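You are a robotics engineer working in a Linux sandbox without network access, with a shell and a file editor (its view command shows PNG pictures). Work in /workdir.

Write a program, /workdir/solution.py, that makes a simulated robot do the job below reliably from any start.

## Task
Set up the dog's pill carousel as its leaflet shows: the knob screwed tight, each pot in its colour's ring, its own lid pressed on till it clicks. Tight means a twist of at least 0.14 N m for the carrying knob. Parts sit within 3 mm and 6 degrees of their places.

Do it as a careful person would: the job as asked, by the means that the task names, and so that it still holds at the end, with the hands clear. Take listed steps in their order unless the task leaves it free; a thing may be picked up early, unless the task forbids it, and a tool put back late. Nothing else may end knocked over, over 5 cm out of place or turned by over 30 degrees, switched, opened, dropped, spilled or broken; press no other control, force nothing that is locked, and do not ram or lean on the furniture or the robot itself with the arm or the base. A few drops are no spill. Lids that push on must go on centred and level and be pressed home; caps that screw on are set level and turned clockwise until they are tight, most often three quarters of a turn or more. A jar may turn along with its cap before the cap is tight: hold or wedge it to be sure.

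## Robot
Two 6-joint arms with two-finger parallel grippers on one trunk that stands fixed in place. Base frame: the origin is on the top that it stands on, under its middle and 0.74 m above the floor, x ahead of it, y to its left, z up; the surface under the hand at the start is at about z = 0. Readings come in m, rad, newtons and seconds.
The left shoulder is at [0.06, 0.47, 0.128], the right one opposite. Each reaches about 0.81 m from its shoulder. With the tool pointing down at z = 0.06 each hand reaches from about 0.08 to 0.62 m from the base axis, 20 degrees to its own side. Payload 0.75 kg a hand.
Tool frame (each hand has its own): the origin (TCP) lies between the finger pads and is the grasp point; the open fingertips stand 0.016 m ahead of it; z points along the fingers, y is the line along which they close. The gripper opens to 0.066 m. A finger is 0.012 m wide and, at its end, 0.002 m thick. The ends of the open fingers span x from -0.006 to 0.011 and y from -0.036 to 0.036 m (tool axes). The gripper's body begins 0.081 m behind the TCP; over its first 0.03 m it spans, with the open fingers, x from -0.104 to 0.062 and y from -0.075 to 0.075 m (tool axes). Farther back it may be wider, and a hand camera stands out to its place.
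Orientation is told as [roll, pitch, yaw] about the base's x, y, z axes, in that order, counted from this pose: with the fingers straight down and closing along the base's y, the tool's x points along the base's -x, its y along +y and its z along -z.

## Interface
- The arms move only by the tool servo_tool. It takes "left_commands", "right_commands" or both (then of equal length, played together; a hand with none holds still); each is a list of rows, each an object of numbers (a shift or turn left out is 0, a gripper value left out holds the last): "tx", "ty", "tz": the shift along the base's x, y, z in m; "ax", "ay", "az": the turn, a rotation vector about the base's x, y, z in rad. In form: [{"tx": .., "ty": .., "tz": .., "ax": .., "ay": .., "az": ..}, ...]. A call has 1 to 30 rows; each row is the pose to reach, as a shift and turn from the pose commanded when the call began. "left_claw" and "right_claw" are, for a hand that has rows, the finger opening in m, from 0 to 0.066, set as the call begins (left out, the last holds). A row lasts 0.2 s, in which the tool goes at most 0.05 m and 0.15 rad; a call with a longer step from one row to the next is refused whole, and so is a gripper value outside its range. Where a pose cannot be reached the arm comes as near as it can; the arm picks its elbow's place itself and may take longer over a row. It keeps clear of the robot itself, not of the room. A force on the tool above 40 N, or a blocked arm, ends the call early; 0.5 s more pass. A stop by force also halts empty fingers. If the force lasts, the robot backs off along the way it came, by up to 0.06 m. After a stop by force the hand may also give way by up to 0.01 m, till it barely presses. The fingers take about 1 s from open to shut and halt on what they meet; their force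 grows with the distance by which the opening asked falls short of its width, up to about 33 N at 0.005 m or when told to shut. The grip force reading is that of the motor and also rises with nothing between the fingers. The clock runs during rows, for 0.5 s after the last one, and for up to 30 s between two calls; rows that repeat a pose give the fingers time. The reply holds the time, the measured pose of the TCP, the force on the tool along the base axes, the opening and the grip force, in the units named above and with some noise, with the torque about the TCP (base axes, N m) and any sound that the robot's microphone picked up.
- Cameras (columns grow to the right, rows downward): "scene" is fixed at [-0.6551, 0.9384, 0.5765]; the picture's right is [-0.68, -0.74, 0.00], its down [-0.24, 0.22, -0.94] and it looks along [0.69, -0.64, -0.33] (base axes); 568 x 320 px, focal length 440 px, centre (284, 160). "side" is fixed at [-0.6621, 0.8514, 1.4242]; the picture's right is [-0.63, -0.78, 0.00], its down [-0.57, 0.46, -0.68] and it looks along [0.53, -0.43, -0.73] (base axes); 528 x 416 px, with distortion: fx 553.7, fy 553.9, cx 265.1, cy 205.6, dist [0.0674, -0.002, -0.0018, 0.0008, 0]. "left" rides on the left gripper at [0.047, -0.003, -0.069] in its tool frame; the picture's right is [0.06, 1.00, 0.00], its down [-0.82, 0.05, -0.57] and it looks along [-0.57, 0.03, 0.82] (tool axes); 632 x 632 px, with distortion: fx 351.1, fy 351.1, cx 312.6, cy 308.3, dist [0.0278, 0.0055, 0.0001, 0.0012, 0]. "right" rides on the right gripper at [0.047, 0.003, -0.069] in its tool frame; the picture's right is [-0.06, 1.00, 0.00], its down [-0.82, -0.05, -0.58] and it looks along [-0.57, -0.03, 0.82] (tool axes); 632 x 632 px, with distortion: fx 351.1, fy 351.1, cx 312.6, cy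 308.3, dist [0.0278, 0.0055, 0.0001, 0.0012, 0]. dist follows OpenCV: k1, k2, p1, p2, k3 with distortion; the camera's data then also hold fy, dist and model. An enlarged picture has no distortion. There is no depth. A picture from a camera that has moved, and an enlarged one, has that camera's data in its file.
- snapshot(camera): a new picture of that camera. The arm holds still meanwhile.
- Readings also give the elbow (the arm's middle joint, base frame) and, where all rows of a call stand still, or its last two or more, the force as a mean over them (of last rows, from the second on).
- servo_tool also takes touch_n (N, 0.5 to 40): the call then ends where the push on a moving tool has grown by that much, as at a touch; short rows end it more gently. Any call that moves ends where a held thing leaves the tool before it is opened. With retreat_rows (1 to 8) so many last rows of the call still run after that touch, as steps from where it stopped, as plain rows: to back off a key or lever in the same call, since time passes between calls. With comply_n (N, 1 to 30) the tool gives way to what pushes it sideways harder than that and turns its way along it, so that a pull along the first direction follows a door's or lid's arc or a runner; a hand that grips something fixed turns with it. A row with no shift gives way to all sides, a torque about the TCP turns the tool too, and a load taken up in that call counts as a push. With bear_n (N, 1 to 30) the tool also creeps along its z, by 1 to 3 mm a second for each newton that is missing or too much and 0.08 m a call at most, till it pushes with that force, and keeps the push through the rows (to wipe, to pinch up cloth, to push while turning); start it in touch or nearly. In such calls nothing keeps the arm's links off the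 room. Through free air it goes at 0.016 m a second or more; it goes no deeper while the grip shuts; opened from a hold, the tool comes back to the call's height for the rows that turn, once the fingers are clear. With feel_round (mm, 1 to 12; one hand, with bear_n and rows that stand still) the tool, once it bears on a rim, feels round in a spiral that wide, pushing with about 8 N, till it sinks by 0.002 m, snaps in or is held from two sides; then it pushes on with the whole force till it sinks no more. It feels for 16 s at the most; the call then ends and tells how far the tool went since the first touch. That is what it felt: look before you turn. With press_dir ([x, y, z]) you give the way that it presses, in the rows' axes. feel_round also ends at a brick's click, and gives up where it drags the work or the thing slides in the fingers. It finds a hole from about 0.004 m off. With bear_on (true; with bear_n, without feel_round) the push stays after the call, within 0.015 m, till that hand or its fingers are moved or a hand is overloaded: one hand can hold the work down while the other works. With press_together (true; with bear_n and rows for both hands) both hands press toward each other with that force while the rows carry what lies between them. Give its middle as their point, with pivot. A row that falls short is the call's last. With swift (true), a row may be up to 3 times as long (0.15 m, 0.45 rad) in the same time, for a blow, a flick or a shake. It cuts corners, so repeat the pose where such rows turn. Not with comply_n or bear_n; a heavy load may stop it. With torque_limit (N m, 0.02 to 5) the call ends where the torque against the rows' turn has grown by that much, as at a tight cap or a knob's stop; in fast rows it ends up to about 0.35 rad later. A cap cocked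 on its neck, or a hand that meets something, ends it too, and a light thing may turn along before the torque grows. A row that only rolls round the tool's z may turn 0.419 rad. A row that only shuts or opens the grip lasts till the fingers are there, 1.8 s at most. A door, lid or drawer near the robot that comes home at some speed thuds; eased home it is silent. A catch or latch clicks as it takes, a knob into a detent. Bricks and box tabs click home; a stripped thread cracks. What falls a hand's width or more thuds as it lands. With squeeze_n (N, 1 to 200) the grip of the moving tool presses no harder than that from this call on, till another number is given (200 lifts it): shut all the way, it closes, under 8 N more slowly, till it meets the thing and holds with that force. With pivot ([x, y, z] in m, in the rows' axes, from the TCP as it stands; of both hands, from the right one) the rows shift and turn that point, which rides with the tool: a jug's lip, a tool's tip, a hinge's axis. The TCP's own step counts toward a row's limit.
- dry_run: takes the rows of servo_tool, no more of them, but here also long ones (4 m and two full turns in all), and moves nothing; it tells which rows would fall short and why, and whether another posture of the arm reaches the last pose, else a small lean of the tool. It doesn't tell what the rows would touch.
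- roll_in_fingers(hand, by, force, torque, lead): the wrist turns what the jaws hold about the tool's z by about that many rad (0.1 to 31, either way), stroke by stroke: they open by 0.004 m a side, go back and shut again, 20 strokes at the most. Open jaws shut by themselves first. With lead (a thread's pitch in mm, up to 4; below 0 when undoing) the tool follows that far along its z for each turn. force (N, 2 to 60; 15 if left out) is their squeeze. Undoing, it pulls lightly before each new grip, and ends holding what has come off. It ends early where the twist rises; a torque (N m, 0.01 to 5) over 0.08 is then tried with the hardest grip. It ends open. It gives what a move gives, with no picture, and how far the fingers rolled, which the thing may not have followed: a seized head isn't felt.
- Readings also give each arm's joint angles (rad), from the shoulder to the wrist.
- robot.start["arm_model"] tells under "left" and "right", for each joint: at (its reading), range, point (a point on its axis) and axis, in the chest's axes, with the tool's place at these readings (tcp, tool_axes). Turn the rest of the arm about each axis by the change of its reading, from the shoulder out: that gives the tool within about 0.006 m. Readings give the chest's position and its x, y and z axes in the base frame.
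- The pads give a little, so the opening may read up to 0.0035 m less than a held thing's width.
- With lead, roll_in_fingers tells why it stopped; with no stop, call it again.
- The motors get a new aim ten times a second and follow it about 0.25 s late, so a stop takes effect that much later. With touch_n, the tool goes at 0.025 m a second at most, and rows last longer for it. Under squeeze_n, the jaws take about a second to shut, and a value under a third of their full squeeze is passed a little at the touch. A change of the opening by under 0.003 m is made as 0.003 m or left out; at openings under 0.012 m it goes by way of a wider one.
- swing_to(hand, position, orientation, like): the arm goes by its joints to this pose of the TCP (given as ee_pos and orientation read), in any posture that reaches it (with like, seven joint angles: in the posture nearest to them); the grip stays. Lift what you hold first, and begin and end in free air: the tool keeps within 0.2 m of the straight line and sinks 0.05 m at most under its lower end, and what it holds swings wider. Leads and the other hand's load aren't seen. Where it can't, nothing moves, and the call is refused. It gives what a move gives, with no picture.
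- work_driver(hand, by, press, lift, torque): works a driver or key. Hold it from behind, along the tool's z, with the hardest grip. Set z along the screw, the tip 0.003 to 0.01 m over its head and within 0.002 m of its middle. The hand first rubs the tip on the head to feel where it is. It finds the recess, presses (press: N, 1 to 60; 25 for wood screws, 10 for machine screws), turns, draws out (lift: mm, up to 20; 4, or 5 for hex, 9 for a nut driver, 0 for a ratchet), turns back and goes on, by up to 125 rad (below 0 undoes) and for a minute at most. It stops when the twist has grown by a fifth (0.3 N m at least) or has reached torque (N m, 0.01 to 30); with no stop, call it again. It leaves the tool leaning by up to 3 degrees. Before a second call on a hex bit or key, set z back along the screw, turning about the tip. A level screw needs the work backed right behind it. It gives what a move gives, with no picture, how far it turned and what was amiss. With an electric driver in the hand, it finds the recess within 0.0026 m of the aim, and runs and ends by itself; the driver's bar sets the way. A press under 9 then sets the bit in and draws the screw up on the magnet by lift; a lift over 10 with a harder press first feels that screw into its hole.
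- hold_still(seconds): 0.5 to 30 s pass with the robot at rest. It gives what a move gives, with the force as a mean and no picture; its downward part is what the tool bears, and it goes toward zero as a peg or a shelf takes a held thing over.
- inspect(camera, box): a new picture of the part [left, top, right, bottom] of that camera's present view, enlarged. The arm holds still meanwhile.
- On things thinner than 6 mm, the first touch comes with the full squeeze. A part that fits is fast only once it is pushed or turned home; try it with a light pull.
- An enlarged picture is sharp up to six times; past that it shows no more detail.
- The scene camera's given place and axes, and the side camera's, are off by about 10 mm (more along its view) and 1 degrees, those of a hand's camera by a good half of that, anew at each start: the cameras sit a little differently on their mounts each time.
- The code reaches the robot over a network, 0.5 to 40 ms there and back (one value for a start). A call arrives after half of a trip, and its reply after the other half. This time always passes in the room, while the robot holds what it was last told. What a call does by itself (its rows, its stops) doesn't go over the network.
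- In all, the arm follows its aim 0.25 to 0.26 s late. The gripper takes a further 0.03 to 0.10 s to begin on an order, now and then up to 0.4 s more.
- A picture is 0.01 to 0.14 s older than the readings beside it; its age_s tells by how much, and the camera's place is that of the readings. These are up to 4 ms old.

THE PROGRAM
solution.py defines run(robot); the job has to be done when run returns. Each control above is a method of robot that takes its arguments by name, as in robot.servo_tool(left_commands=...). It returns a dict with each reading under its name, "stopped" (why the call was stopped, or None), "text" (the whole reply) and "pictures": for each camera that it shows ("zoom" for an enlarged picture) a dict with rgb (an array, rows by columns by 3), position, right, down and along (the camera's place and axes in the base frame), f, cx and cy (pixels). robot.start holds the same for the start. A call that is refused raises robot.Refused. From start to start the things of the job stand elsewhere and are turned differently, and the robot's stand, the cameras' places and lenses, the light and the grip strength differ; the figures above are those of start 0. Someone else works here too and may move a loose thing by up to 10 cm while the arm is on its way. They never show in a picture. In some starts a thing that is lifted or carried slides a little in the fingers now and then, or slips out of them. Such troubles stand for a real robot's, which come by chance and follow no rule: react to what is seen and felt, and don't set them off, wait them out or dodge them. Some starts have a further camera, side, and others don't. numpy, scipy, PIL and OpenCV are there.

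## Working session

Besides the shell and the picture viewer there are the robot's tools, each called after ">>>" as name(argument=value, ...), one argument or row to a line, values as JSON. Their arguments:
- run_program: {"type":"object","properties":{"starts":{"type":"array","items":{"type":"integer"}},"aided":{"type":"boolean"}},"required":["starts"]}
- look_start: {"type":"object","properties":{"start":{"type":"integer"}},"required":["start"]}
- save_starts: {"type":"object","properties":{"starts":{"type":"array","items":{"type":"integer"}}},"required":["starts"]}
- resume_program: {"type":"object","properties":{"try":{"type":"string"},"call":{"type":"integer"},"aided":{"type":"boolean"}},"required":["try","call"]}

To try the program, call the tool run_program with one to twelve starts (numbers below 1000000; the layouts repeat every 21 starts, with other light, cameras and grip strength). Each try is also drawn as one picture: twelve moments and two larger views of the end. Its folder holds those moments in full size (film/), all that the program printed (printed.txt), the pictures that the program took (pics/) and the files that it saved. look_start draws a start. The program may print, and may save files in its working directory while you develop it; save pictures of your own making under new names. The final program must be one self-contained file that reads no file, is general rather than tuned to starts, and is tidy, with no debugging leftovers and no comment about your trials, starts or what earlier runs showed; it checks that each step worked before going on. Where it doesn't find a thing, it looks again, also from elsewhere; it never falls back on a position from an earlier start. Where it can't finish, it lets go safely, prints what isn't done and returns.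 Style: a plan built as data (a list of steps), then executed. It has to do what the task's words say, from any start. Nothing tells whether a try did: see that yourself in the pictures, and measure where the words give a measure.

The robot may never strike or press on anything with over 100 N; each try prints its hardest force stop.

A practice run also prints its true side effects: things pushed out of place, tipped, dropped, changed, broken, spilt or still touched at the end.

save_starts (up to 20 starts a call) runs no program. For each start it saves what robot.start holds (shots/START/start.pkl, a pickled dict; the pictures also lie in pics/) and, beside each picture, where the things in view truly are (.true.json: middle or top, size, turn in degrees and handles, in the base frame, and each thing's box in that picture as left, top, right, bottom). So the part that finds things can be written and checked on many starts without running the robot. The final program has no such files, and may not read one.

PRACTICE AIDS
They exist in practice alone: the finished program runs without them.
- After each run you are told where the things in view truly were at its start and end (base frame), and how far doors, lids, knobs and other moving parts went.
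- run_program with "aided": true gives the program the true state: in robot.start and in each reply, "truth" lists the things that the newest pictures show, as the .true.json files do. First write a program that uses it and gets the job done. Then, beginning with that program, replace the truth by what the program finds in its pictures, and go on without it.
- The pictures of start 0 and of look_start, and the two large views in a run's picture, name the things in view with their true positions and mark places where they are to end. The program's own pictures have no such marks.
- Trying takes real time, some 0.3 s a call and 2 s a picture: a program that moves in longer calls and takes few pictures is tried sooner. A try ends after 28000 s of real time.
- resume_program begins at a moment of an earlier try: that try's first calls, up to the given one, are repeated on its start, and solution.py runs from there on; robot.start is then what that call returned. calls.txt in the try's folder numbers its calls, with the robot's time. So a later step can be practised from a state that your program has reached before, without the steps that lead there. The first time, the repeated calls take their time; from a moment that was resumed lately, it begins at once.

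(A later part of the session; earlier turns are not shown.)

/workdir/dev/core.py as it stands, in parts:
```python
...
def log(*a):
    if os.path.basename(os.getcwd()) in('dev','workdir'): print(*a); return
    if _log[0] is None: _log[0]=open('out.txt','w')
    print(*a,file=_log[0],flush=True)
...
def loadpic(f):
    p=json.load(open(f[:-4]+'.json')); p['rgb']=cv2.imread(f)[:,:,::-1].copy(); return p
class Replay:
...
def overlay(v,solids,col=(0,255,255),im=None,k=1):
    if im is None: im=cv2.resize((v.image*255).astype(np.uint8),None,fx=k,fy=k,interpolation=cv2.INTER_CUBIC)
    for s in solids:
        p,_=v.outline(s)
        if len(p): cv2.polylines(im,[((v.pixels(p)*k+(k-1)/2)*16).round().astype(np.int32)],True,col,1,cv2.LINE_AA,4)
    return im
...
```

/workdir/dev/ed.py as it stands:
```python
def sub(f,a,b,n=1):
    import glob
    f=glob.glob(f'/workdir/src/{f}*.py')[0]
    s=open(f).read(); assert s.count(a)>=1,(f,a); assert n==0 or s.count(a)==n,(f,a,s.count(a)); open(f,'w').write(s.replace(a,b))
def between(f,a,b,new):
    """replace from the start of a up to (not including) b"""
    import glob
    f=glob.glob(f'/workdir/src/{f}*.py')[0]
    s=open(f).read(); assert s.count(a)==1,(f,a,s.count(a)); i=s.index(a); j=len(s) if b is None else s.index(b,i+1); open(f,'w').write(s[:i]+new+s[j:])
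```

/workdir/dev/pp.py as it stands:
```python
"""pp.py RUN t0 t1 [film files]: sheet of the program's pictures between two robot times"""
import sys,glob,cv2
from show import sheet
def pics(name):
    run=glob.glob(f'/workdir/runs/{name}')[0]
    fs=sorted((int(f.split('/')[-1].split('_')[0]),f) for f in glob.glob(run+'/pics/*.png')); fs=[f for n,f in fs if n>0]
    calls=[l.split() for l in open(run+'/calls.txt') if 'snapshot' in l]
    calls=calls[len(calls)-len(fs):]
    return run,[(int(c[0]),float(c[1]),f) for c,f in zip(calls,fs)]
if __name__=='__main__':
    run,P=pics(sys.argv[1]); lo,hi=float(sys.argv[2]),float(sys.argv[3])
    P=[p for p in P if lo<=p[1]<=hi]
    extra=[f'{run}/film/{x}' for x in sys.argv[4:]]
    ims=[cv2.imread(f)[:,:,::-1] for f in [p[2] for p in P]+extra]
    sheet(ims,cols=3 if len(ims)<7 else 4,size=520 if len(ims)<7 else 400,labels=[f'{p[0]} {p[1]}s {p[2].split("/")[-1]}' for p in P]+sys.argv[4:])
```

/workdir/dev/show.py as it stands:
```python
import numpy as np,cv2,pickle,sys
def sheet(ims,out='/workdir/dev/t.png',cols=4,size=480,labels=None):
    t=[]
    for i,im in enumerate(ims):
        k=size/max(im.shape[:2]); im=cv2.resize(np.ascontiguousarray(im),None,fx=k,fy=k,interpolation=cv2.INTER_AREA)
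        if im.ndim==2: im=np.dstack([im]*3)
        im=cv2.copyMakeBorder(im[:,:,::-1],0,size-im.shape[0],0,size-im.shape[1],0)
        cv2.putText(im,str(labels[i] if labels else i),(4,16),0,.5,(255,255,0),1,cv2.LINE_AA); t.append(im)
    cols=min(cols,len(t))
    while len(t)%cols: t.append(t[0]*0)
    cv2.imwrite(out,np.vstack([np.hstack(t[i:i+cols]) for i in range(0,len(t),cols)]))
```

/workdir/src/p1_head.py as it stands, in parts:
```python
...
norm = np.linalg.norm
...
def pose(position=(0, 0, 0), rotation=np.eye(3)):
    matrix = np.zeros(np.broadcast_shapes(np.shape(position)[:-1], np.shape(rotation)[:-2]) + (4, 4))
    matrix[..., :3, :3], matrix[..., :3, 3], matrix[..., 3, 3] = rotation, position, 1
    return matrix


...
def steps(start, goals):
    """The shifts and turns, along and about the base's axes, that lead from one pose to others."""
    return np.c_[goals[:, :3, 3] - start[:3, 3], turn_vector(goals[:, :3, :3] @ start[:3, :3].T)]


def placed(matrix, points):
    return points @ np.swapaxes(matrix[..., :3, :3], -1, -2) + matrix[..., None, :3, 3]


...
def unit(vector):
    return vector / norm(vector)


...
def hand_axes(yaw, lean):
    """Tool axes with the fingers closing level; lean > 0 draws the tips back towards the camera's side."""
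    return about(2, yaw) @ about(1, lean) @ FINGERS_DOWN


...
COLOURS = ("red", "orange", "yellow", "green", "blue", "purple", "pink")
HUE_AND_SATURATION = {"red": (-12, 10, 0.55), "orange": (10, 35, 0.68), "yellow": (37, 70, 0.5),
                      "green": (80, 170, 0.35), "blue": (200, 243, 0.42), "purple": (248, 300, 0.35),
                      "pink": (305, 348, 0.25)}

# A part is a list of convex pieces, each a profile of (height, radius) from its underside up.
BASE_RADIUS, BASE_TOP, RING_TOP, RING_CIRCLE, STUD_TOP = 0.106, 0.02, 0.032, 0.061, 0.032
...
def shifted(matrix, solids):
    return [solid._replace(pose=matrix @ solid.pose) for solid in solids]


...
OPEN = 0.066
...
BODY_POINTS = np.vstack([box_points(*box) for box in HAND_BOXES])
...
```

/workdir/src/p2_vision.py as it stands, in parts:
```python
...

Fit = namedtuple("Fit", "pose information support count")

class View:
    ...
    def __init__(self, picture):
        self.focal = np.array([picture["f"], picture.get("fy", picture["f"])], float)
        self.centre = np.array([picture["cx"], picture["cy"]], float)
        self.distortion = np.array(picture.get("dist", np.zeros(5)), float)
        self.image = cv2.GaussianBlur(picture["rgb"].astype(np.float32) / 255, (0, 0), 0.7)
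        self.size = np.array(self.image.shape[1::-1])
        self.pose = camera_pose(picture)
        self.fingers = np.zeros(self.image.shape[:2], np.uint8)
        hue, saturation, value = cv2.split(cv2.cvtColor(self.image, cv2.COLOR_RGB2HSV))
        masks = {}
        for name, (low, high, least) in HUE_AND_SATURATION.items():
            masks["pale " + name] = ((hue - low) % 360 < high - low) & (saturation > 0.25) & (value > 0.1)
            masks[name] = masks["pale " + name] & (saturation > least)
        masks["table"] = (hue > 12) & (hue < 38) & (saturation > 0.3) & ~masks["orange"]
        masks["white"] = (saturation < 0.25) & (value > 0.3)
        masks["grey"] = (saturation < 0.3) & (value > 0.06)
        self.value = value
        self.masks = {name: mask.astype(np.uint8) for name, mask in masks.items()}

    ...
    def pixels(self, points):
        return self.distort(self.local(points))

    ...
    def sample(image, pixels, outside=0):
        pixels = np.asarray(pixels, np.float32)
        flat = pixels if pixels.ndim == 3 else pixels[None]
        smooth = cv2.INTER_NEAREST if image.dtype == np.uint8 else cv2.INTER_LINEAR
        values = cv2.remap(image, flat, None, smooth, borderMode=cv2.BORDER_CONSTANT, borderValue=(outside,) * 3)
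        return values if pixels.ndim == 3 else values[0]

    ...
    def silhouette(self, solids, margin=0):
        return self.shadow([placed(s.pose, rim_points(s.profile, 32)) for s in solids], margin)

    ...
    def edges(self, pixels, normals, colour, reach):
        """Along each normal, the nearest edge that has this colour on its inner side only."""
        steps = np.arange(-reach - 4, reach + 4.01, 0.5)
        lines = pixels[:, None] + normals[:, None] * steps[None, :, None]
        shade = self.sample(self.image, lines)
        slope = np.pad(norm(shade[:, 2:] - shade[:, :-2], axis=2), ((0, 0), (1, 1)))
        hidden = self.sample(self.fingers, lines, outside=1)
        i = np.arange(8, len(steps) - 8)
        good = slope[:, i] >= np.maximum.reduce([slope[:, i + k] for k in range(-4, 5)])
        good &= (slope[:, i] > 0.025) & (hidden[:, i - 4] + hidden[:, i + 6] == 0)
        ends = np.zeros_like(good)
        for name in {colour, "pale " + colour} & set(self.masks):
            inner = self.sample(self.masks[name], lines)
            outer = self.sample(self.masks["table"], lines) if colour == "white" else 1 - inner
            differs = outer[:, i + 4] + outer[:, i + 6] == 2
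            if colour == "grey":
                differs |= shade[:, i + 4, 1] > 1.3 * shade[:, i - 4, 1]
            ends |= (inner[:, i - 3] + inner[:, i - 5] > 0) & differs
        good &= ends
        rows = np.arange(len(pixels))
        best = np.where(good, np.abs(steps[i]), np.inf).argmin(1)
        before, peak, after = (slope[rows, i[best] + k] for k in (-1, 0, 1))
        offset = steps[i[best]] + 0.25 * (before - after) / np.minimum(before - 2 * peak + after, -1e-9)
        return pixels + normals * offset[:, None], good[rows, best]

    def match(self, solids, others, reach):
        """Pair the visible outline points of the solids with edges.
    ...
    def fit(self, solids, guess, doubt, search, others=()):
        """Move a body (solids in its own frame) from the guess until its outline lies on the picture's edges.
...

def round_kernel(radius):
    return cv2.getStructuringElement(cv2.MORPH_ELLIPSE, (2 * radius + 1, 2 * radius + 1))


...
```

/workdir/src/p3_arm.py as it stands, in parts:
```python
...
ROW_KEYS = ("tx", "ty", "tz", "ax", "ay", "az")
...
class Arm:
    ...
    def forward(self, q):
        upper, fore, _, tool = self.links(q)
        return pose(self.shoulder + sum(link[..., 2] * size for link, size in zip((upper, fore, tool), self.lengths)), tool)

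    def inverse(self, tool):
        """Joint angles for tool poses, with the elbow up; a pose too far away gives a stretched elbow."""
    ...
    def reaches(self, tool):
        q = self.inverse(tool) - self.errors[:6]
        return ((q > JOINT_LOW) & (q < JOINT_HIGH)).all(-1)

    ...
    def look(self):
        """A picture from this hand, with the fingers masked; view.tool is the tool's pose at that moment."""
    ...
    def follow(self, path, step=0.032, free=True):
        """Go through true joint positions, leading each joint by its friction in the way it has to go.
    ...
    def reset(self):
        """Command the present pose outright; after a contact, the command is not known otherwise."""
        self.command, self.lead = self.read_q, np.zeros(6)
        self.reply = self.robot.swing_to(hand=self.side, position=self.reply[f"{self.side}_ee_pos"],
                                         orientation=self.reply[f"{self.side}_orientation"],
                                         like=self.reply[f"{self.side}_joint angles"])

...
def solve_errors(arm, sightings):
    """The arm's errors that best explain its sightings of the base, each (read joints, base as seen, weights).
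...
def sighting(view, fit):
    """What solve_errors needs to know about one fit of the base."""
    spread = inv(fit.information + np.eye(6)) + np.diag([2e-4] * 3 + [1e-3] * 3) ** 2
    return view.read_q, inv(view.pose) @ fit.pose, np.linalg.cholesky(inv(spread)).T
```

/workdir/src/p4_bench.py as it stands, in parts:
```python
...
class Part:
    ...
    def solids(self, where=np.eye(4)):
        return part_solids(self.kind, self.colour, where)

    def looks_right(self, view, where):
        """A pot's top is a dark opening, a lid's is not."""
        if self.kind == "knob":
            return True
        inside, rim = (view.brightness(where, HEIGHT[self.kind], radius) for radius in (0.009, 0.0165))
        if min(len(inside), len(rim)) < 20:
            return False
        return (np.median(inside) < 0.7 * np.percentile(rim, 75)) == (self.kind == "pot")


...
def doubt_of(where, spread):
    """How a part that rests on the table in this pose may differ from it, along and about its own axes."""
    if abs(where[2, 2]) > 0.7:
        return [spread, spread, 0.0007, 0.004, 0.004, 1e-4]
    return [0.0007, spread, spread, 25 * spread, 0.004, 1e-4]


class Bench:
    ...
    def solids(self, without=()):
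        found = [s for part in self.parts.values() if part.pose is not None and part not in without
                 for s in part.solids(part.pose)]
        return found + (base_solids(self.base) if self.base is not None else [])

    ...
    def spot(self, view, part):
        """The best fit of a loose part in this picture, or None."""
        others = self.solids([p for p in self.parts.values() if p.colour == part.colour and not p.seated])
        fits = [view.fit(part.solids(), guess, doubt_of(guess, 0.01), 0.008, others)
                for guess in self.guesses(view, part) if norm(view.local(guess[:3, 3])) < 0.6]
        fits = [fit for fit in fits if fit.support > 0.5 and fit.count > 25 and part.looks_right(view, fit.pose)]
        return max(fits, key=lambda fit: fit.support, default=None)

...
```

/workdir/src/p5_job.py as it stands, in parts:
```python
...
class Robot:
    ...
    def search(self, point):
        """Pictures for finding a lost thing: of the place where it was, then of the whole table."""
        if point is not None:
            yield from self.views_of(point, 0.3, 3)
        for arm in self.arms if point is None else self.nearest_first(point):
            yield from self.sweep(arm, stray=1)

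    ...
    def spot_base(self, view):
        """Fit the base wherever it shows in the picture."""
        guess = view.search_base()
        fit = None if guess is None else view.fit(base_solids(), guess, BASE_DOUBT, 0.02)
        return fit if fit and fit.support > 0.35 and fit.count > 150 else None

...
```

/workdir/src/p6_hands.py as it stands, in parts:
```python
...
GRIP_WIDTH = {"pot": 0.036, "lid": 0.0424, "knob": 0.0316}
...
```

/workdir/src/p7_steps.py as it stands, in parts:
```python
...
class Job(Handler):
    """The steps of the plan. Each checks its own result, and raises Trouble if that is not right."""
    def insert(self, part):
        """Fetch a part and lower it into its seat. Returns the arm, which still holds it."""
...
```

View /workdir/dev/t.png

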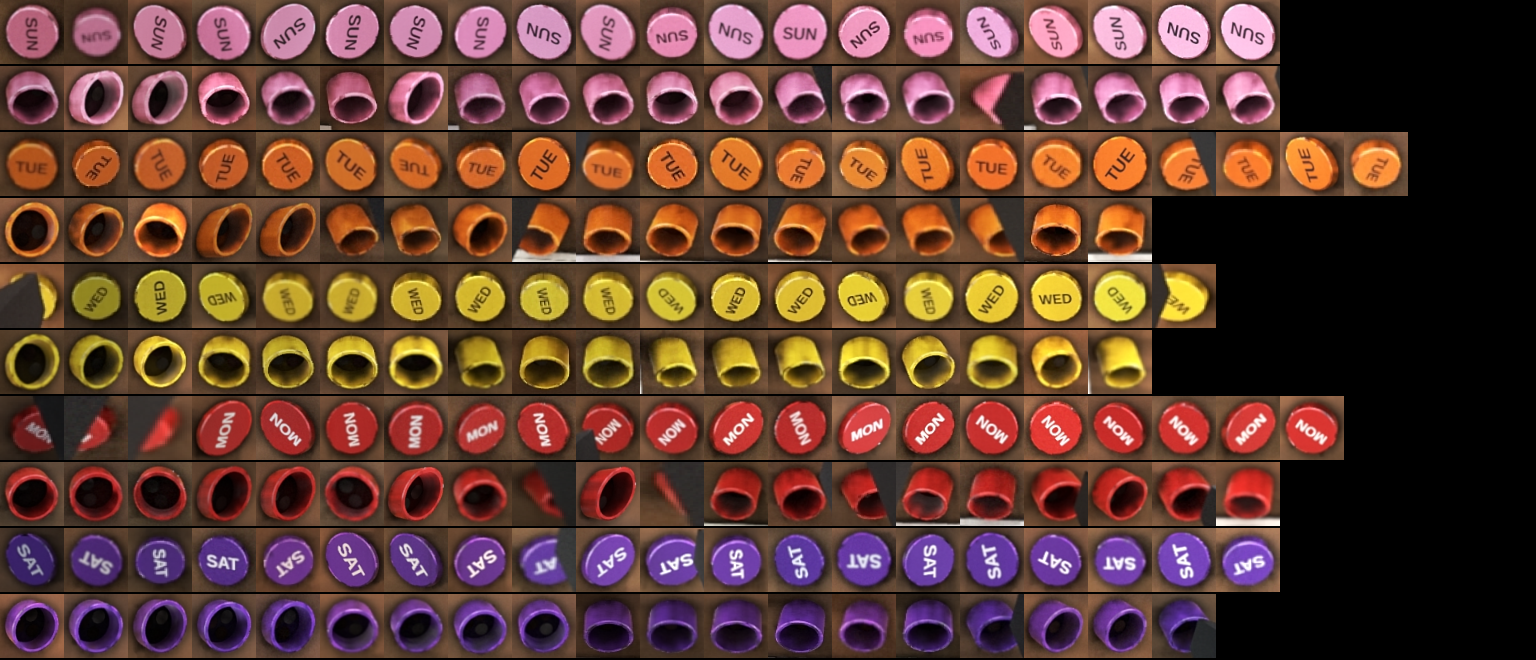

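```bash
cd /workdir/dev; cat > bench0.py <<'EOF'
"""rebuild calibration offline for runs without a state dump, and list close-ups of parts"""
from core import *
from pp import pics
import re
cases=[]
for name in ['019_start0','019_start3']+[f'021_start{n}' for n in (22,23,24,26,27)]:
    run,P=pics(name); n=int(name.split('start')[1]); R=Job(Replay(n)); lines=open(run+'/out.txt').read().splitlines()
    off=[float(x) for x in re.search(r'agree \[(.*?)\]',' '.join(lines)).group(1).split()]
    for arm,o in zip(R.arms,off):
        S=[]
        for c,t,f in P:
            if arm.side in f and len(S)<9:
                arm.robot.pic=loadpic(f); v=arm.look(); fit=R.spot_base(v)
                if fit: S.append(sighting(v,fit)); arm.errors,b,m=solve_errors(arm,S)
        arm.errors[0]+=o
    for l in lines:
        m=re.match(r'the (\w+) (pot|lid) (direct|relay) (\w+) .* at \[(.*?)\] to .* t ([\d.]+)',l)
        if not m: continue
        arm=R.arms[m[4]=='right']; at=np.array(m[5].split(),float)
        later=[p for p in P if p[1]>float(m[6])+.5 and arm.side in p[2]]
        k=0
        for c,t,f in later[:8]:
            arm.robot.pic=loadpic(f); v=arm.look()
            if norm(v.tool[:2,3]-at[:2])<0.03 and v.tool[2,3]<0.09 and k<3:
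                cases.append((n,f,arm.side,arm.errors.copy(),(m[2],m[1]),at,OPEN if k<2 else GRIP_WIDTH[m[2]]-.001,k)); k+=1
            elif k: break
    print(name,len(cases),flush=True)
pickle.dump(cases,open('cases.pkl','wb'))
EOF
python bench0.py
cat > bench1.py <<'EOF'
from core import *
import sys
cases=pickle.load(open('cases.pkl','rb')); J={}; res={}; rng=np.random.default_rng(0); low=[]
for n,f,side,err,key,at,w,k in cases:
    R=J.setdefault(n,Job(Replay(n))); arm=R.arms[side=='right']; arm.errors=err; arm.calibrated=True; arm.reply=dict(arm.reply); arm.reply[side+'_grip_width']=w
    arm.robot.pic=loadpic(f); v=arm.look(); p=R.bench.parts[key]; g=pose(at*[1,1,0])
    a=v.fit(p.solids(),g,doubt_of(g,.005),.012)
    d=rng.normal(size=3)*[1,1,0]; g2=pose(a.pose[:3,3]*[1,1,0]+unit(d)*.006)
    b=v.fit(p.solids(),g2,doubt_of(g,.005),.012)
    g3=pose(at*[1,1,0]+v.tool[:3,0]*[1,1,0]*.05); c=v.fit(p.solids(),g3,doubt_of(g,.005),.012)
    s=R.bench.spot(v,p) if k<2 else None
    res.setdefault(key,[]).append((a.support,norm(a.pose[:3,3]-b.pose[:3,3])*1000,c.support,k==2 or (s is not None and norm(s.pose[:3,3]-a.pose[:3,3])<.003)))
    if a.support<.5: low.append((n,f[-13:],key,k,round(a.support,2)))
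for key,r in sorted(res.items()):
    r=np.array(r,float); print(key,len(r),'sup',np.percentile(r[:,0],[0,10,50]).round(2),'rep mm',np.percentile(r[:,1],[50,90,100]).round(1),'false',r[:,2].max().round(2),'spot',r[:,3].mean().round(2))
print(len(low),low[:14])
EOF
python bench1.py
```

```text
019_start0 54
019_start3 136
021_start22 196
021_start23 246
021_start24 311
021_start26 359
021_start27 359
('lid', 'blue') 21 sup [0.66 0.7  0.9 ] rep mm [0.  0.  0.1] false 0.0 spot 1.0
('lid', 'green') 18 sup [0.84 0.88 0.93] rep mm [0. 0. 0.] false 0.02 spot 1.0
('lid', 'orange') 24 sup [0.46 0.59 0.77] rep mm [0.  0.  6.1] false 0.06 spot 0.92
('lid', 'pink') 27 sup [0.45 0.54 0.82] rep mm [0.  0.  3.6] false 0.06 spot 0.93
('lid', 'purple') 21 sup [0.63 0.7  0.79] rep mm [0.  0.1 0.1] false 0.0 spot 1.0
('lid', 'red') 18 sup [0.43 0.61 0.83] rep mm [0.  0.1 1.6] false 0.0 spot 0.94
('lid', 'yellow') 20 sup [0.22 0.23 0.8 ] rep mm [0.  0.1 4.3] false 0.06 spot 0.75
('pot', 'blue') 21 sup [0.62 0.76 0.86] rep mm [0.  0.  0.1] false 0.0 spot 1.0
('pot', 'green') 21 sup [0.16 0.66 0.79] rep mm [0.  0.  0.7] false 0.0 spot 1.0
('pot', 'orange') 51 sup [0.   0.24 0.52] rep mm [0.  0.3 6. ] false 0.05 spot 0.71
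('pot', 'pink') 21 sup [0.34 0.57 0.78] rep mm [0.  0.  0.1] false 0.0 spot 0.9
('pot', 'purple') 21 sup [0.16 0.64 0.84] rep mm [0.  0.1 0.2] false 0.0 spot 1.0
('pot', 'red') 45 sup [0.24 0.72 0.84] rep mm [0.  0.  0.1] false 0.0 spot 1.0
('pot', 'yellow') 30 sup [0.32 0.59 0.89] rep mm [0.  0.  5.6] false 0.0 spot 0.93
38 [(0, '/727_left.png', ('pot', 'orange'), 0, np.float64(0.48)), (0, '/730_left.png', ('pot', 'orange'), 1, np.float64(0.4)), (0, '1027_left.png', ('pot', 'pink'), 0, np.float64(0.43)), (0, '102_right.png', ('lid', 'orange'), 0, np.float64(0.46)), (3, '/428_left.png', ('pot', 'orange'), 0, 0.0), (3, '/536_left.png', ('pot', 'yellow'), 0, np.float64(0.48)), (3, '/539_left.png', ('pot', 'yellow'), 1, np.float64(0.46)), (3, '/542_left.png', ('pot', 'yellow'), 2, np.float64(0.32)), (3, '849_right.png', ('lid', 'orange'), 0, np.float64(0.5)), (22, '301_right.png', ('pot', 'orange'), 1, np.float64(0.43)), (22, '304_right.png', ('pot', 'orange'), 2, np.float64(0.35)), (22, '323_right.png', ('pot', 'orange'), 2, np.float64(0.31)), (22, '340_right.png', ('pot', 'orange'), 1, np.float64(0.46)), (22, '344_right.png', ('pot', 'orange'), 2, np.float64(0.25))]
```

```bash
cd /workdir/dev; cp ../src/p2_vision.py p2_old.py; python - <<'EOF'
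from ed import *
between('p2','        masks = {}\n','        masks["table"]','''        masks = {name: tint(name, hue, saturation, value) > least for name, (_, _, least) in HUE_AND_SATURATION.items()}
''')
between('p2','        ends = np.zeros_like(good)','        rows = np.arange(len(pixels))','''        if colour in COLOURS:
            strength = tint(colour, *cv2.split(cv2.cvtColor(shade, cv2.COLOR_RGB2HSV)))
            inner = np.maximum(strength[:, i - 3], strength[:, i - 5])
            outer = OUTER(strength, i)
            good &= (inner > PALE * HUE_AND_SATURATION[colour][2]) & (inner > outer + STEP) & ((outer < HUE_AND_SATURATION[colour][2]) | (reach < SMALL))
        else:
            inner = self.sample(self.masks[colour], lines)
            outer = self.sample(self.masks["table"], lines) if colour == "white" else 1 - inner
            differs = outer[:, i + 4] + outer[:, i + 6] == 2
            if colour == "grey":
                differs |= shade[:, i + 4, 1] > 1.3 * shade[:, i - 4, 1]
            good &= (inner[:, i - 3] + inner[:, i - 5] > 0) & differs
''')
sub('p2','def round_kernel','''def tint(colour, hue, saturation, value):
    """How strongly pixels show a colour, from 0 to 1. Overexposure bleaches pink, which is allowed for."""
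    low, high, _ = HUE_AND_SATURATION[colour]
    glare = np.clip((value - 0.85) / 0.12, 0, 1) * (colour == "pink")
    low = low - 12 * glare
    return saturation * (1 + glare) * ((hue - low) % 360 < high - low) * (value > 0.06)


def round_kernel''')
sub('p2','Fit = namedtuple','''import os
OUTER=eval(os.environ.get('OUTER','lambda s,i: np.maximum(s[:,i+4],s[:,i+6])'))
PALE,STEP,SMALL=eval(os.environ.get('PAR','0.6,0.08,4'))
Fit = namedtuple''')
EOF
cat >> bench1.py <<'EOF'
r=np.array(sum(res.values(),[]),float); print('ALL',os.environ.get('PAR'),os.environ.get('OUTER'),'sup',np.percentile(r[:,0],[1,3,10,50]).round(2),'rep>0.5',(r[:,1]>.5).sum(),'false',np.percentile(r[:,2],[99,100]).round(2),'spot fails',(r[:,3]==0).sum())
EOF
(python bench1.py > a.txt & PAR=0.6,0.08,99 python bench1.py > b.txt; wait); grep -v '^[0-9]' a.txt; tail -1 b.txt
(OUTER='lambda s,i: np.minimum(s[:,i+4],s[:,i+7])' python bench1.py > a.txt & OUTER='lambda s,i: (s[:,i+4]+s[:,i+6]+s[:,i+8])/3' PAR=0.6,0.06,99 python bench1.py > b.txt; wait); tail -qn1 a.txt b.txt
```

```text
('lid', 'blue') 21 sup [0.68 0.7  0.89] rep mm [0.  0.  0.1] false 0.02 spot 1.0
('lid', 'green') 18 sup [0.88 0.89 0.94] rep mm [0. 0. 0.] false 0.03 spot 1.0
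('lid', 'orange') 24 sup [0.6  0.7  0.84] rep mm [0.  0.  6.1] false 0.06 spot 1.0
('lid', 'pink') 27 sup [0.8  0.83 0.91] rep mm [0. 0. 0.] false 0.07 spot 1.0
('lid', 'purple') 21 sup [0.6  0.71 0.8 ] rep mm [0. 0. 0.] false 0.0 spot 1.0
('lid', 'red') 18 sup [0.48 0.61 0.83] rep mm [0.  0.1 0.1] false 0.0 spot 0.94
('lid', 'yellow') 20 sup [0.27 0.34 0.83] rep mm [0.  4.1 4.8] false 0.06 spot 0.75
('pot', 'blue') 21 sup [0.61 0.75 0.86] rep mm [0. 0. 0.] false 0.0 spot 1.0
('pot', 'green') 21 sup [0.15 0.66 0.8 ] rep mm [0.  0.  0.1] false 0.0 spot 1.0
('pot', 'orange') 51 sup [0.  0.4 0.7] rep mm [0. 0. 6.] false 0.05 spot 0.84
('pot', 'pink') 21 sup [0.69 0.79 0.86] rep mm [0.  0.  0.1] false 0.0 spot 1.0
('pot', 'purple') 21 sup [0.17 0.64 0.82] rep mm [0.  0.  0.2] false 0.0 spot 1.0
('pot', 'red') 45 sup [0.23 0.74 0.83] rep mm [0.  0.  0.2] false 0.0 spot 1.0
('pot', 'yellow') 30 sup [0.61 0.75 0.92] rep mm [0.  0.1 5.6] false 0.0 spot 1.0
ALL None None sup [0.21 0.34 0.64 0.85] rep>0.5 10 false [0.06 0.07] spot fails 14
ALL 0.6,0.08,99 None sup [0.18 0.33 0.62 0.85] rep>0.5 31 false [0.06 0.09] spot fails 13
ALL None lambda s,i: np.minimum(s[:,i+4],s[:,i+7]) sup [0.19 0.51 0.71 0.88] rep>0.5 3 false [0.06 0.07] spot fails 7
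ALL 0.6,0.06,99 lambda s,i: (s[:,i+4]+s[:,i+6]+s[:,i+8])/3 sup [0.18 0.46 0.69 0.87] rep>0.5 27 false [0.07 0.1 ] spot fails 6
```

```bash
cd /workdir/dev; cat > bench2.py <<'EOF'
exec(open('bench1.py').read().split('for n,f,side')[0])
from show import sheet
ims=[];L=[]
for n,f,side,err,key,at,w,k in cases:
    R=J.setdefault(n,Job(Replay(n))); arm=R.arms[side=='right']; arm.errors=err; arm.calibrated=True; arm.reply=dict(arm.reply); arm.reply[side+'_grip_width']=w
    arm.robot.pic=loadpic(f); v=arm.look(); p=R.bench.parts[key]; g=pose(at*[1,1,0])
    a=v.fit(p.solids(),g,doubt_of(g,.005),.012)
    if a.support<.56:
        im=(v.image*255).astype(np.uint8).copy(); x,y=v.pixels(placed(a.pose,np.array([[0,0,.01]])))[0].astype(int)
        pts,nm,ed,lw,sh,cnt=v.match(shifted(a.pose,p.solids()),[],2)
        im=overlay(v,shifted(a.pose,p.solids()),k=2)
        for e in ed: cv2.circle(im,tuple((e*2+.5).round().astype(int)),1,(255,0,255),-1)
        ims.append(im[max(2*y-260,0):2*y+260,max(2*x-260,0):2*x+260]); L.append(f'{n} {f[-13:]} {a.support:.2f}')
sheet(ims[:16],cols=4,size=390,labels=L); print(len(ims))
EOF
OUTER='lambda s,i: np.minimum(s[:,i+4],s[:,i+7])' python bench2.py
```

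```text
14
```

View /workdir/dev/t.png

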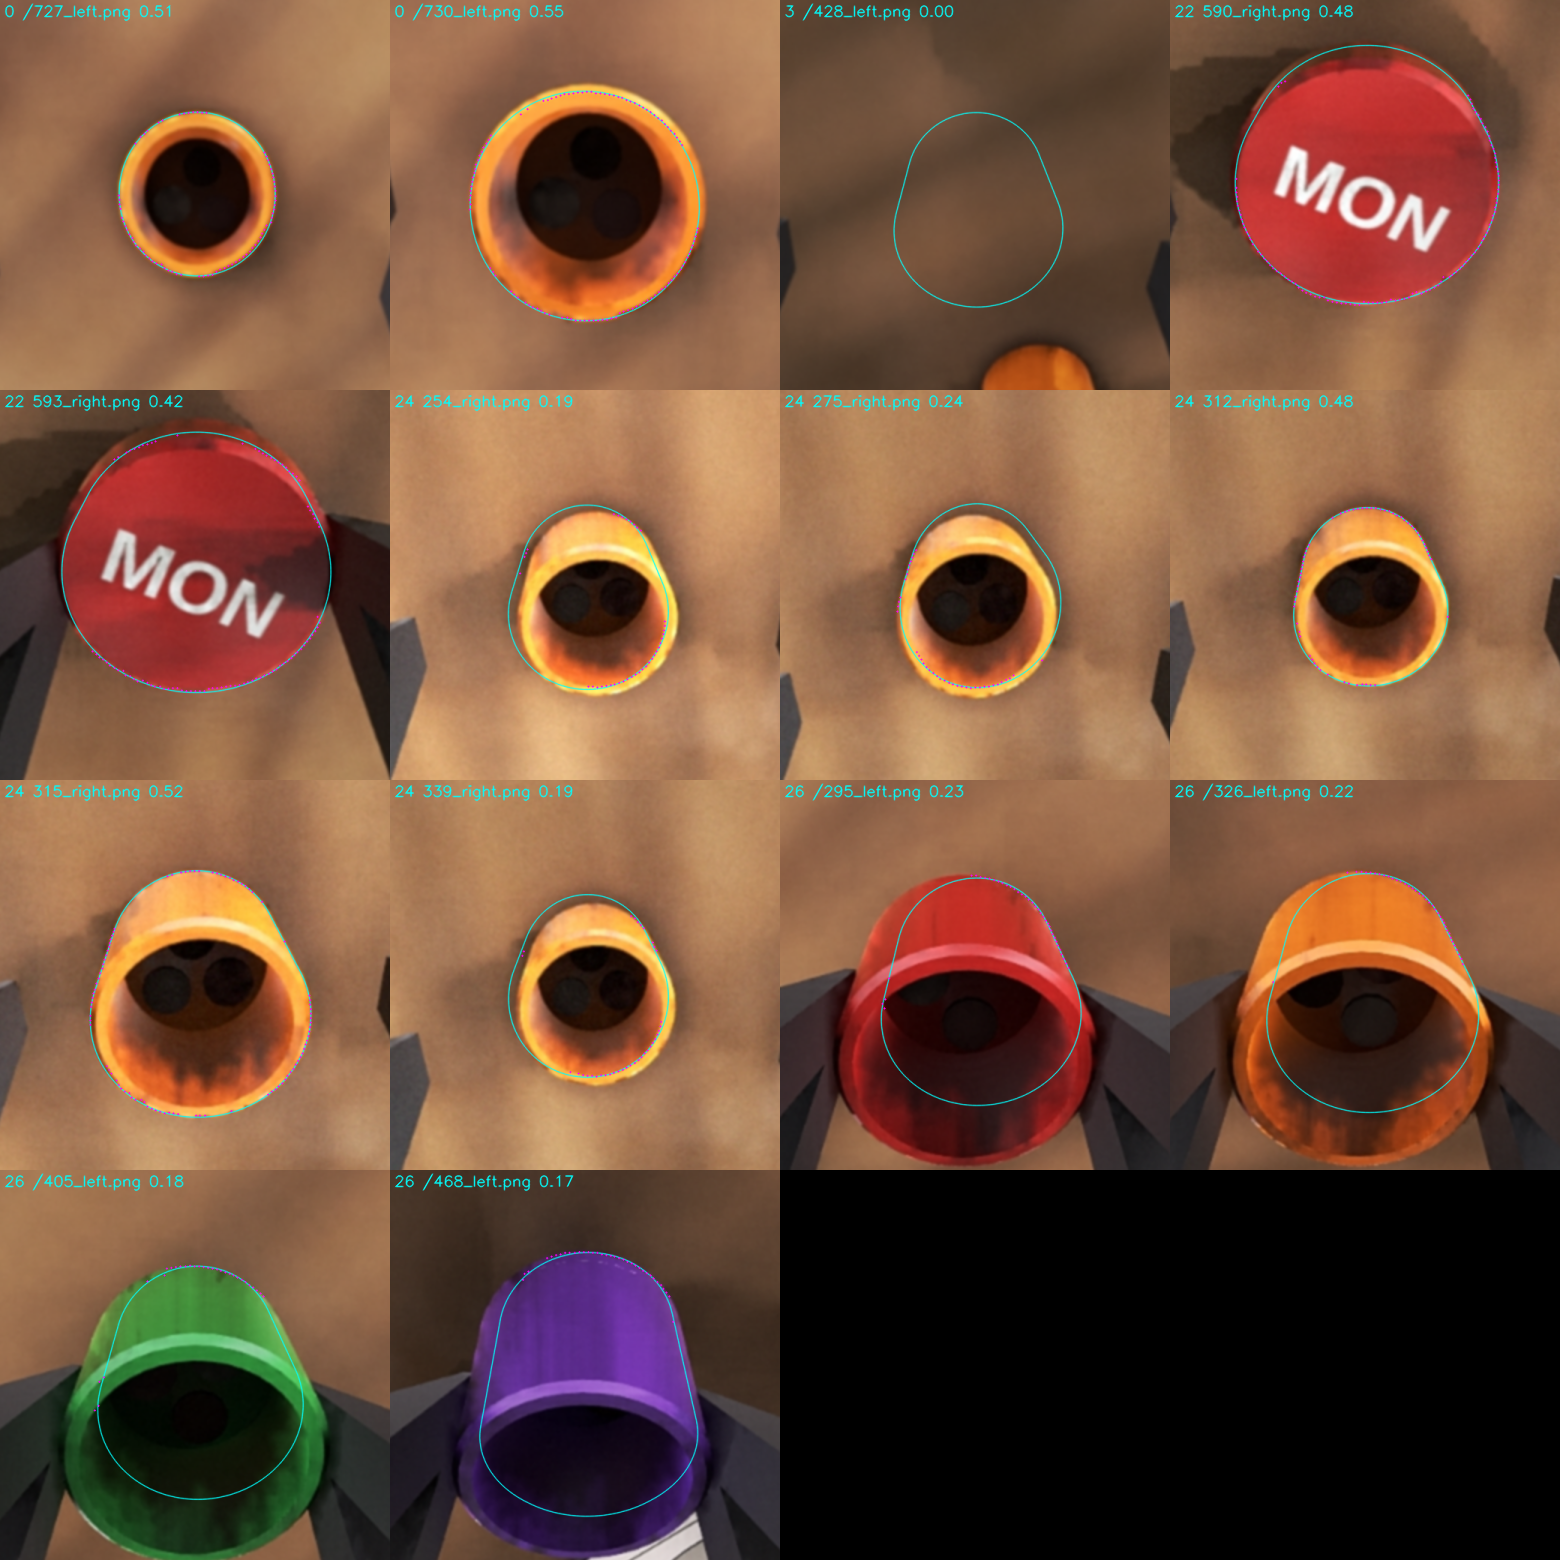

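```bash
cd /workdir/dev; python - <<'EOF'
from ed import *
between('p1','HUE_AND_SATURATION =','# A part is a list','''# Each colour's range of hue, that range where the picture is overexposed, and its least saturation.
LOOKS = {"red": ((-12, 10), (-12, 10), 0.55), "orange": ((10, 35), (10, 50), 0.68), "yellow": ((37, 70), (50, 70), 0.5),
         "green": ((80, 170), (80, 170), 0.35), "blue": ((200, 243), (190, 243), 0.42),
         "purple": ((248, 300), (248, 292), 0.35), "pink": ((305, 348), (292, 348), 0.25)}

''')
between('p2','import os','Fit = namedtuple','')
sub('p2','''{name: tint(name, hue, saturation, value) > least for name, (_, _, least) in HUE_AND_SATURATION.items()}''','''{colour: tint(colour, hue, saturation, value) > LOOKS[colour][2] for colour in COLOURS}''')
between('p2','            outer = OUTER','        else:','''            outer = np.minimum(strength[:, i + 4], strength[:, i + 7])
            least = LOOKS[colour][2]
            good &= (inner > np.maximum(0.6 * least, outer + 0.08)) & ((outer < least) | (reach < 4))
''')
between('p2','def tint','def round_kernel','''def tint(colour, hue, saturation, value):
    """How strongly pixels show a colour, allowing for the way in which overexposure shifts and bleaches it."""
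    glare = np.clip((value - 0.92) / 0.06, 0, 1)
    low, high = (usual + glare * (bright - usual) for usual, bright in zip(*LOOKS[colour][:2]))
    return (saturation + glare * np.minimum(saturation, 0.15)) * ((hue - low) % 360 < high - low) * (value > 0.06)


''')
between('p4','        """A pot\'s top is a dark opening','        inside, rim =','''        """Its own colour has to prevail. A pot's top is a dark opening, a lid's is not."""
        if self.kind == "knob":
            return True
        patch = view.silhouette(self.solids(where)) > 0
        if max(COLOURS, key=lambda colour: view.masks[colour][patch].sum()) != self.colour:
            return False
''')
EOF
python bench1.py | tail -2
cat > /workdir/solution.py <<'EOF'
import sys; sys.path.insert(0,'/workdir/dev')
from core import *
def run(robot):
    R=Job(robot); arm=R.arms[1]; arm.reset(); R.bench.backdrop[:]=0.8
    arm.follow(np.array([0,-0.16,1.7,0,1.6,0.]))
    rng=np.random.default_rng(1); out=[]
    tests=[arm.forward(np.array([-0.33, -0.19, 2.51, 0.07, 0.92, 0.52]))]
    while len(tests)<500:
        r,az=rng.uniform(.1,.3),rng.uniform(-.6,1.7)
        t=pose(arm.shoulder*[1,1,0]+[r*np.cos(az),r*np.sin(az),rng.uniform(.017,.1)],hand_axes(rng.uniform(-3.14,3.14),rng.choice([0,rng.uniform(-1,1)])))
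        if arm.reaches(t) and placed(t,BODY_POINTS)[:,2].min()>.01: tests.append(t)
    for k,t in enumerate(tests):
        q=arm.inverse(t); mid=np.r_[q[0],-0.16,1.7,0,1.6,q[5]]
        path=np.vstack([np.linspace(arm.command,mid,7)[1:],np.linspace(mid,q,9)[1:]])
        rows=steps(arm.forward(arm.command),arm.forward(path))
        try: r=robot.dry_run(right_commands=[dict(zip(ROW_KEYS,map(float,x))) for x in rows])
        except robot.Refused as e: r={'text':'REFUSED '+str(e)}
        if k<6: log(list(r),r['text'])
        out.append((q,r['text']))
    pickle.dump(out,open('dry.pkl','wb'))
EOF
```

```text
7 [(3, '/428_left.png', ('pot', 'orange'), 0, 0.0), (22, '590_right.png', ('lid', 'red'), 1, np.float64(0.48)), (22, '593_right.png', ('lid', 'red'), 2, np.float64(0.42)), (26, '/295_left.png', ('pot', 'red'), 2, np.float64(0.23)), (26, '/326_left.png', ('pot', 'orange'), 2, np.float64(0.17)), (26, '/405_left.png', ('pot', 'green'), 2, np.float64(0.18)), (26, '/468_left.png', ('pot', 'purple'), 2, np.float64(0.17))]
ALL None None sup [0.21 0.63 0.73 0.88] rep>0.5 2 false [0.06 0.07] spot fails 2
```

>>> run_program(
  starts=[24],
)

```text
start 24: the program ran to its end; ended at 21 s after 502 calls; force stops 0; side effects: none; picture: runs/025_start24/film.png
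truly, at the start (base frame, m): pill carousel base middle [0.328, -0.071, 0.016], turned -88.0 degrees; day pot middle [0.125, 0.041, 0.017], turned 62.0 degrees; day pot middle [0.495, 0.204, 0.017], turned 25.0 degrees; day pot middle [0.354, 0.329, 0.017], turned -11.0 degrees; day pot middle [0.398, 0.212, 0.017], turned -47.0 degrees; day pot middle [0.224, 0.247, 0.017], turned 96.0 degrees; day pot middle [0.34, 0.124, 0.017], turned -87.0 degrees; day pot middle [0.423, 0.099, 0.017], turned -19.0 degrees; day lid middle [0.278, -0.304, 0.006], turned -177.0 degrees; day lid middle [0.488, -0.096, 0.006], turned 76.0 degrees; day lid middle [0.484, -0.32, 0.006], turned 155.0 degrees; day lid middle [0.464, -0.428, 0.006], turned 33.0 degrees; day lid middle [0.082, -0.286, 0.006], turned 142.0 degrees; day lid middle [0.136, -0.141, 0.006], turned -112.0 degrees; day lid middle [0.405, -0.283, 0.006], turned -51.0 degrees; carrying knob middle [0.216, -0.526, 0.017], turned 129.0 degrees
truly, at the end (base frame, m): pill carousel base middle [0.328, -0.071, 0.016], turned -88.0 degrees; day pot middle [0.125, 0.041, 0.017], turned 62.0 degrees; day pot middle [0.495, 0.204, 0.017], turned 25.0 degrees; day pot middle [0.354, 0.329, 0.017], turned -11.0 degrees; day pot middle [0.398, 0.212, 0.017], turned -47.0 degrees; day pot middle [0.224, 0.247, 0.017], turned 96.0 degrees; day pot middle [0.34, 0.124, 0.017], turned -87.0 degrees; day pot middle [0.423, 0.099, 0.017], turned -19.0 degrees; day lid middle [0.278, -0.304, 0.006], turned -177.0 degrees; day lid middle [0.488, -0.096, 0.006], turned 76.0 degrees; day lid middle [0.484, -0.32, 0.006], turned 155.0 degrees; day lid middle [0.464, -0.428, 0.006], turned 33.0 degrees; day lid middle [0.082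, -0.286, 0.006], turned 142.0 degrees; day lid middle [0.136, -0.141, 0.006], turned -112.0 degrees; day lid middle [0.405, -0.283, 0.006], turned -51.0 degrees; carrying knob middle [0.216, -0.526, 0.017], turned 129.0 degrees
```

```bash
cd /workdir; ls; wc -l src/*; cat dev/build.py; cat dev/ed.py; head -c 3000 runs/025_start24/out.txt
```

```text
dev
pics
runs
shots
solution.py
src
src_bak_019
start0
  214 src/p1_head.py
  233 src/p2_vision.py
  271 src/p3_arm.py
  165 src/p4_bench.py
  195 src/p5_job.py
  234 src/p6_hands.py
  244 src/p7_steps.py
 1556 total
"""build.py [final]: concatenate src into solution.py; the dev build keeps the log lines"""
import glob,re,sys,ast
final=len(sys.argv)>1
text='\n\n\n'.join(open(f).read().strip('\n') for f in sorted(glob.glob('/workdir/src/p*.py')))+'\n'
if final:
    text=''.join(l for l in text.splitlines(True) if not re.search(r'(^|\W)log\(',l))
else:
    text+='''

_out=[]
def log(*a):
    if not _out: _out.append(open('out.txt','w')); np.set_printoptions(linewidth=200,suppress=True)
    print(*a,file=_out[0],flush=True)
'''
ast.parse(text)
open('/workdir/solution.py','w').write(text)
print(len(text.splitlines()),'lines; longest',max(map(len,text.splitlines())))
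def sub(f,a,b,n=1):
    import glob
    f=glob.glob(f'/workdir/src/{f}*.py')[0]
    s=open(f).read(); assert s.count(a)>=1,(f,a); assert n==0 or s.count(a)==n,(f,a,s.count(a)); open(f,'w').write(s.replace(a,b))
def between(f,a,b,new):
    """replace from the start of a up to (not including) b"""
    import glob
    f=glob.glob(f'/workdir/src/{f}*.py')[0]
    s=open(f).read(); assert s.count(a)==1,(f,a,s.count(a)); i=s.index(a); j=len(s) if b is None else s.index(b,i+1); open(f,'w').write(s[:i]+new+s[j:])
['stopped', 'text', 'right hand would fall short', 'pictures'] right hand would fall short: row 14 (row 14: the arm would meet the robot's body; short by 0.023 m and 0.017 rad; no clear posture reaches the last pose from here)
['stopped', 'text', 'right hand would fall short', 'pictures'] right hand would fall short: row 6, 7, 8, 9 (row 6: joint 6 at its end (1 is at the shoulder); short by 0.013 m and 1.204 rad; another posture of the arm reaches the last pose)
['stopped', 'text', 'every row is in reach', 'pictures'] every row is in reach
['stopped', 'text', 'every row is in reach', 'pictures'] every row is in reach
['stopped', 'text', 'every row is in reach', 'pictures'] every row is in reach
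['stopped', 'text', 'right hand would fall short', 'pictures'] right hand would fall short: row 5, 6, 7, 8, 9, 10, 11, 12, 13, 14 (row 5: joint 6 at its end (1 is at the shoulder); short by 0.017 m and 1.292 rad; no clear posture reaches the last pose from here)
```

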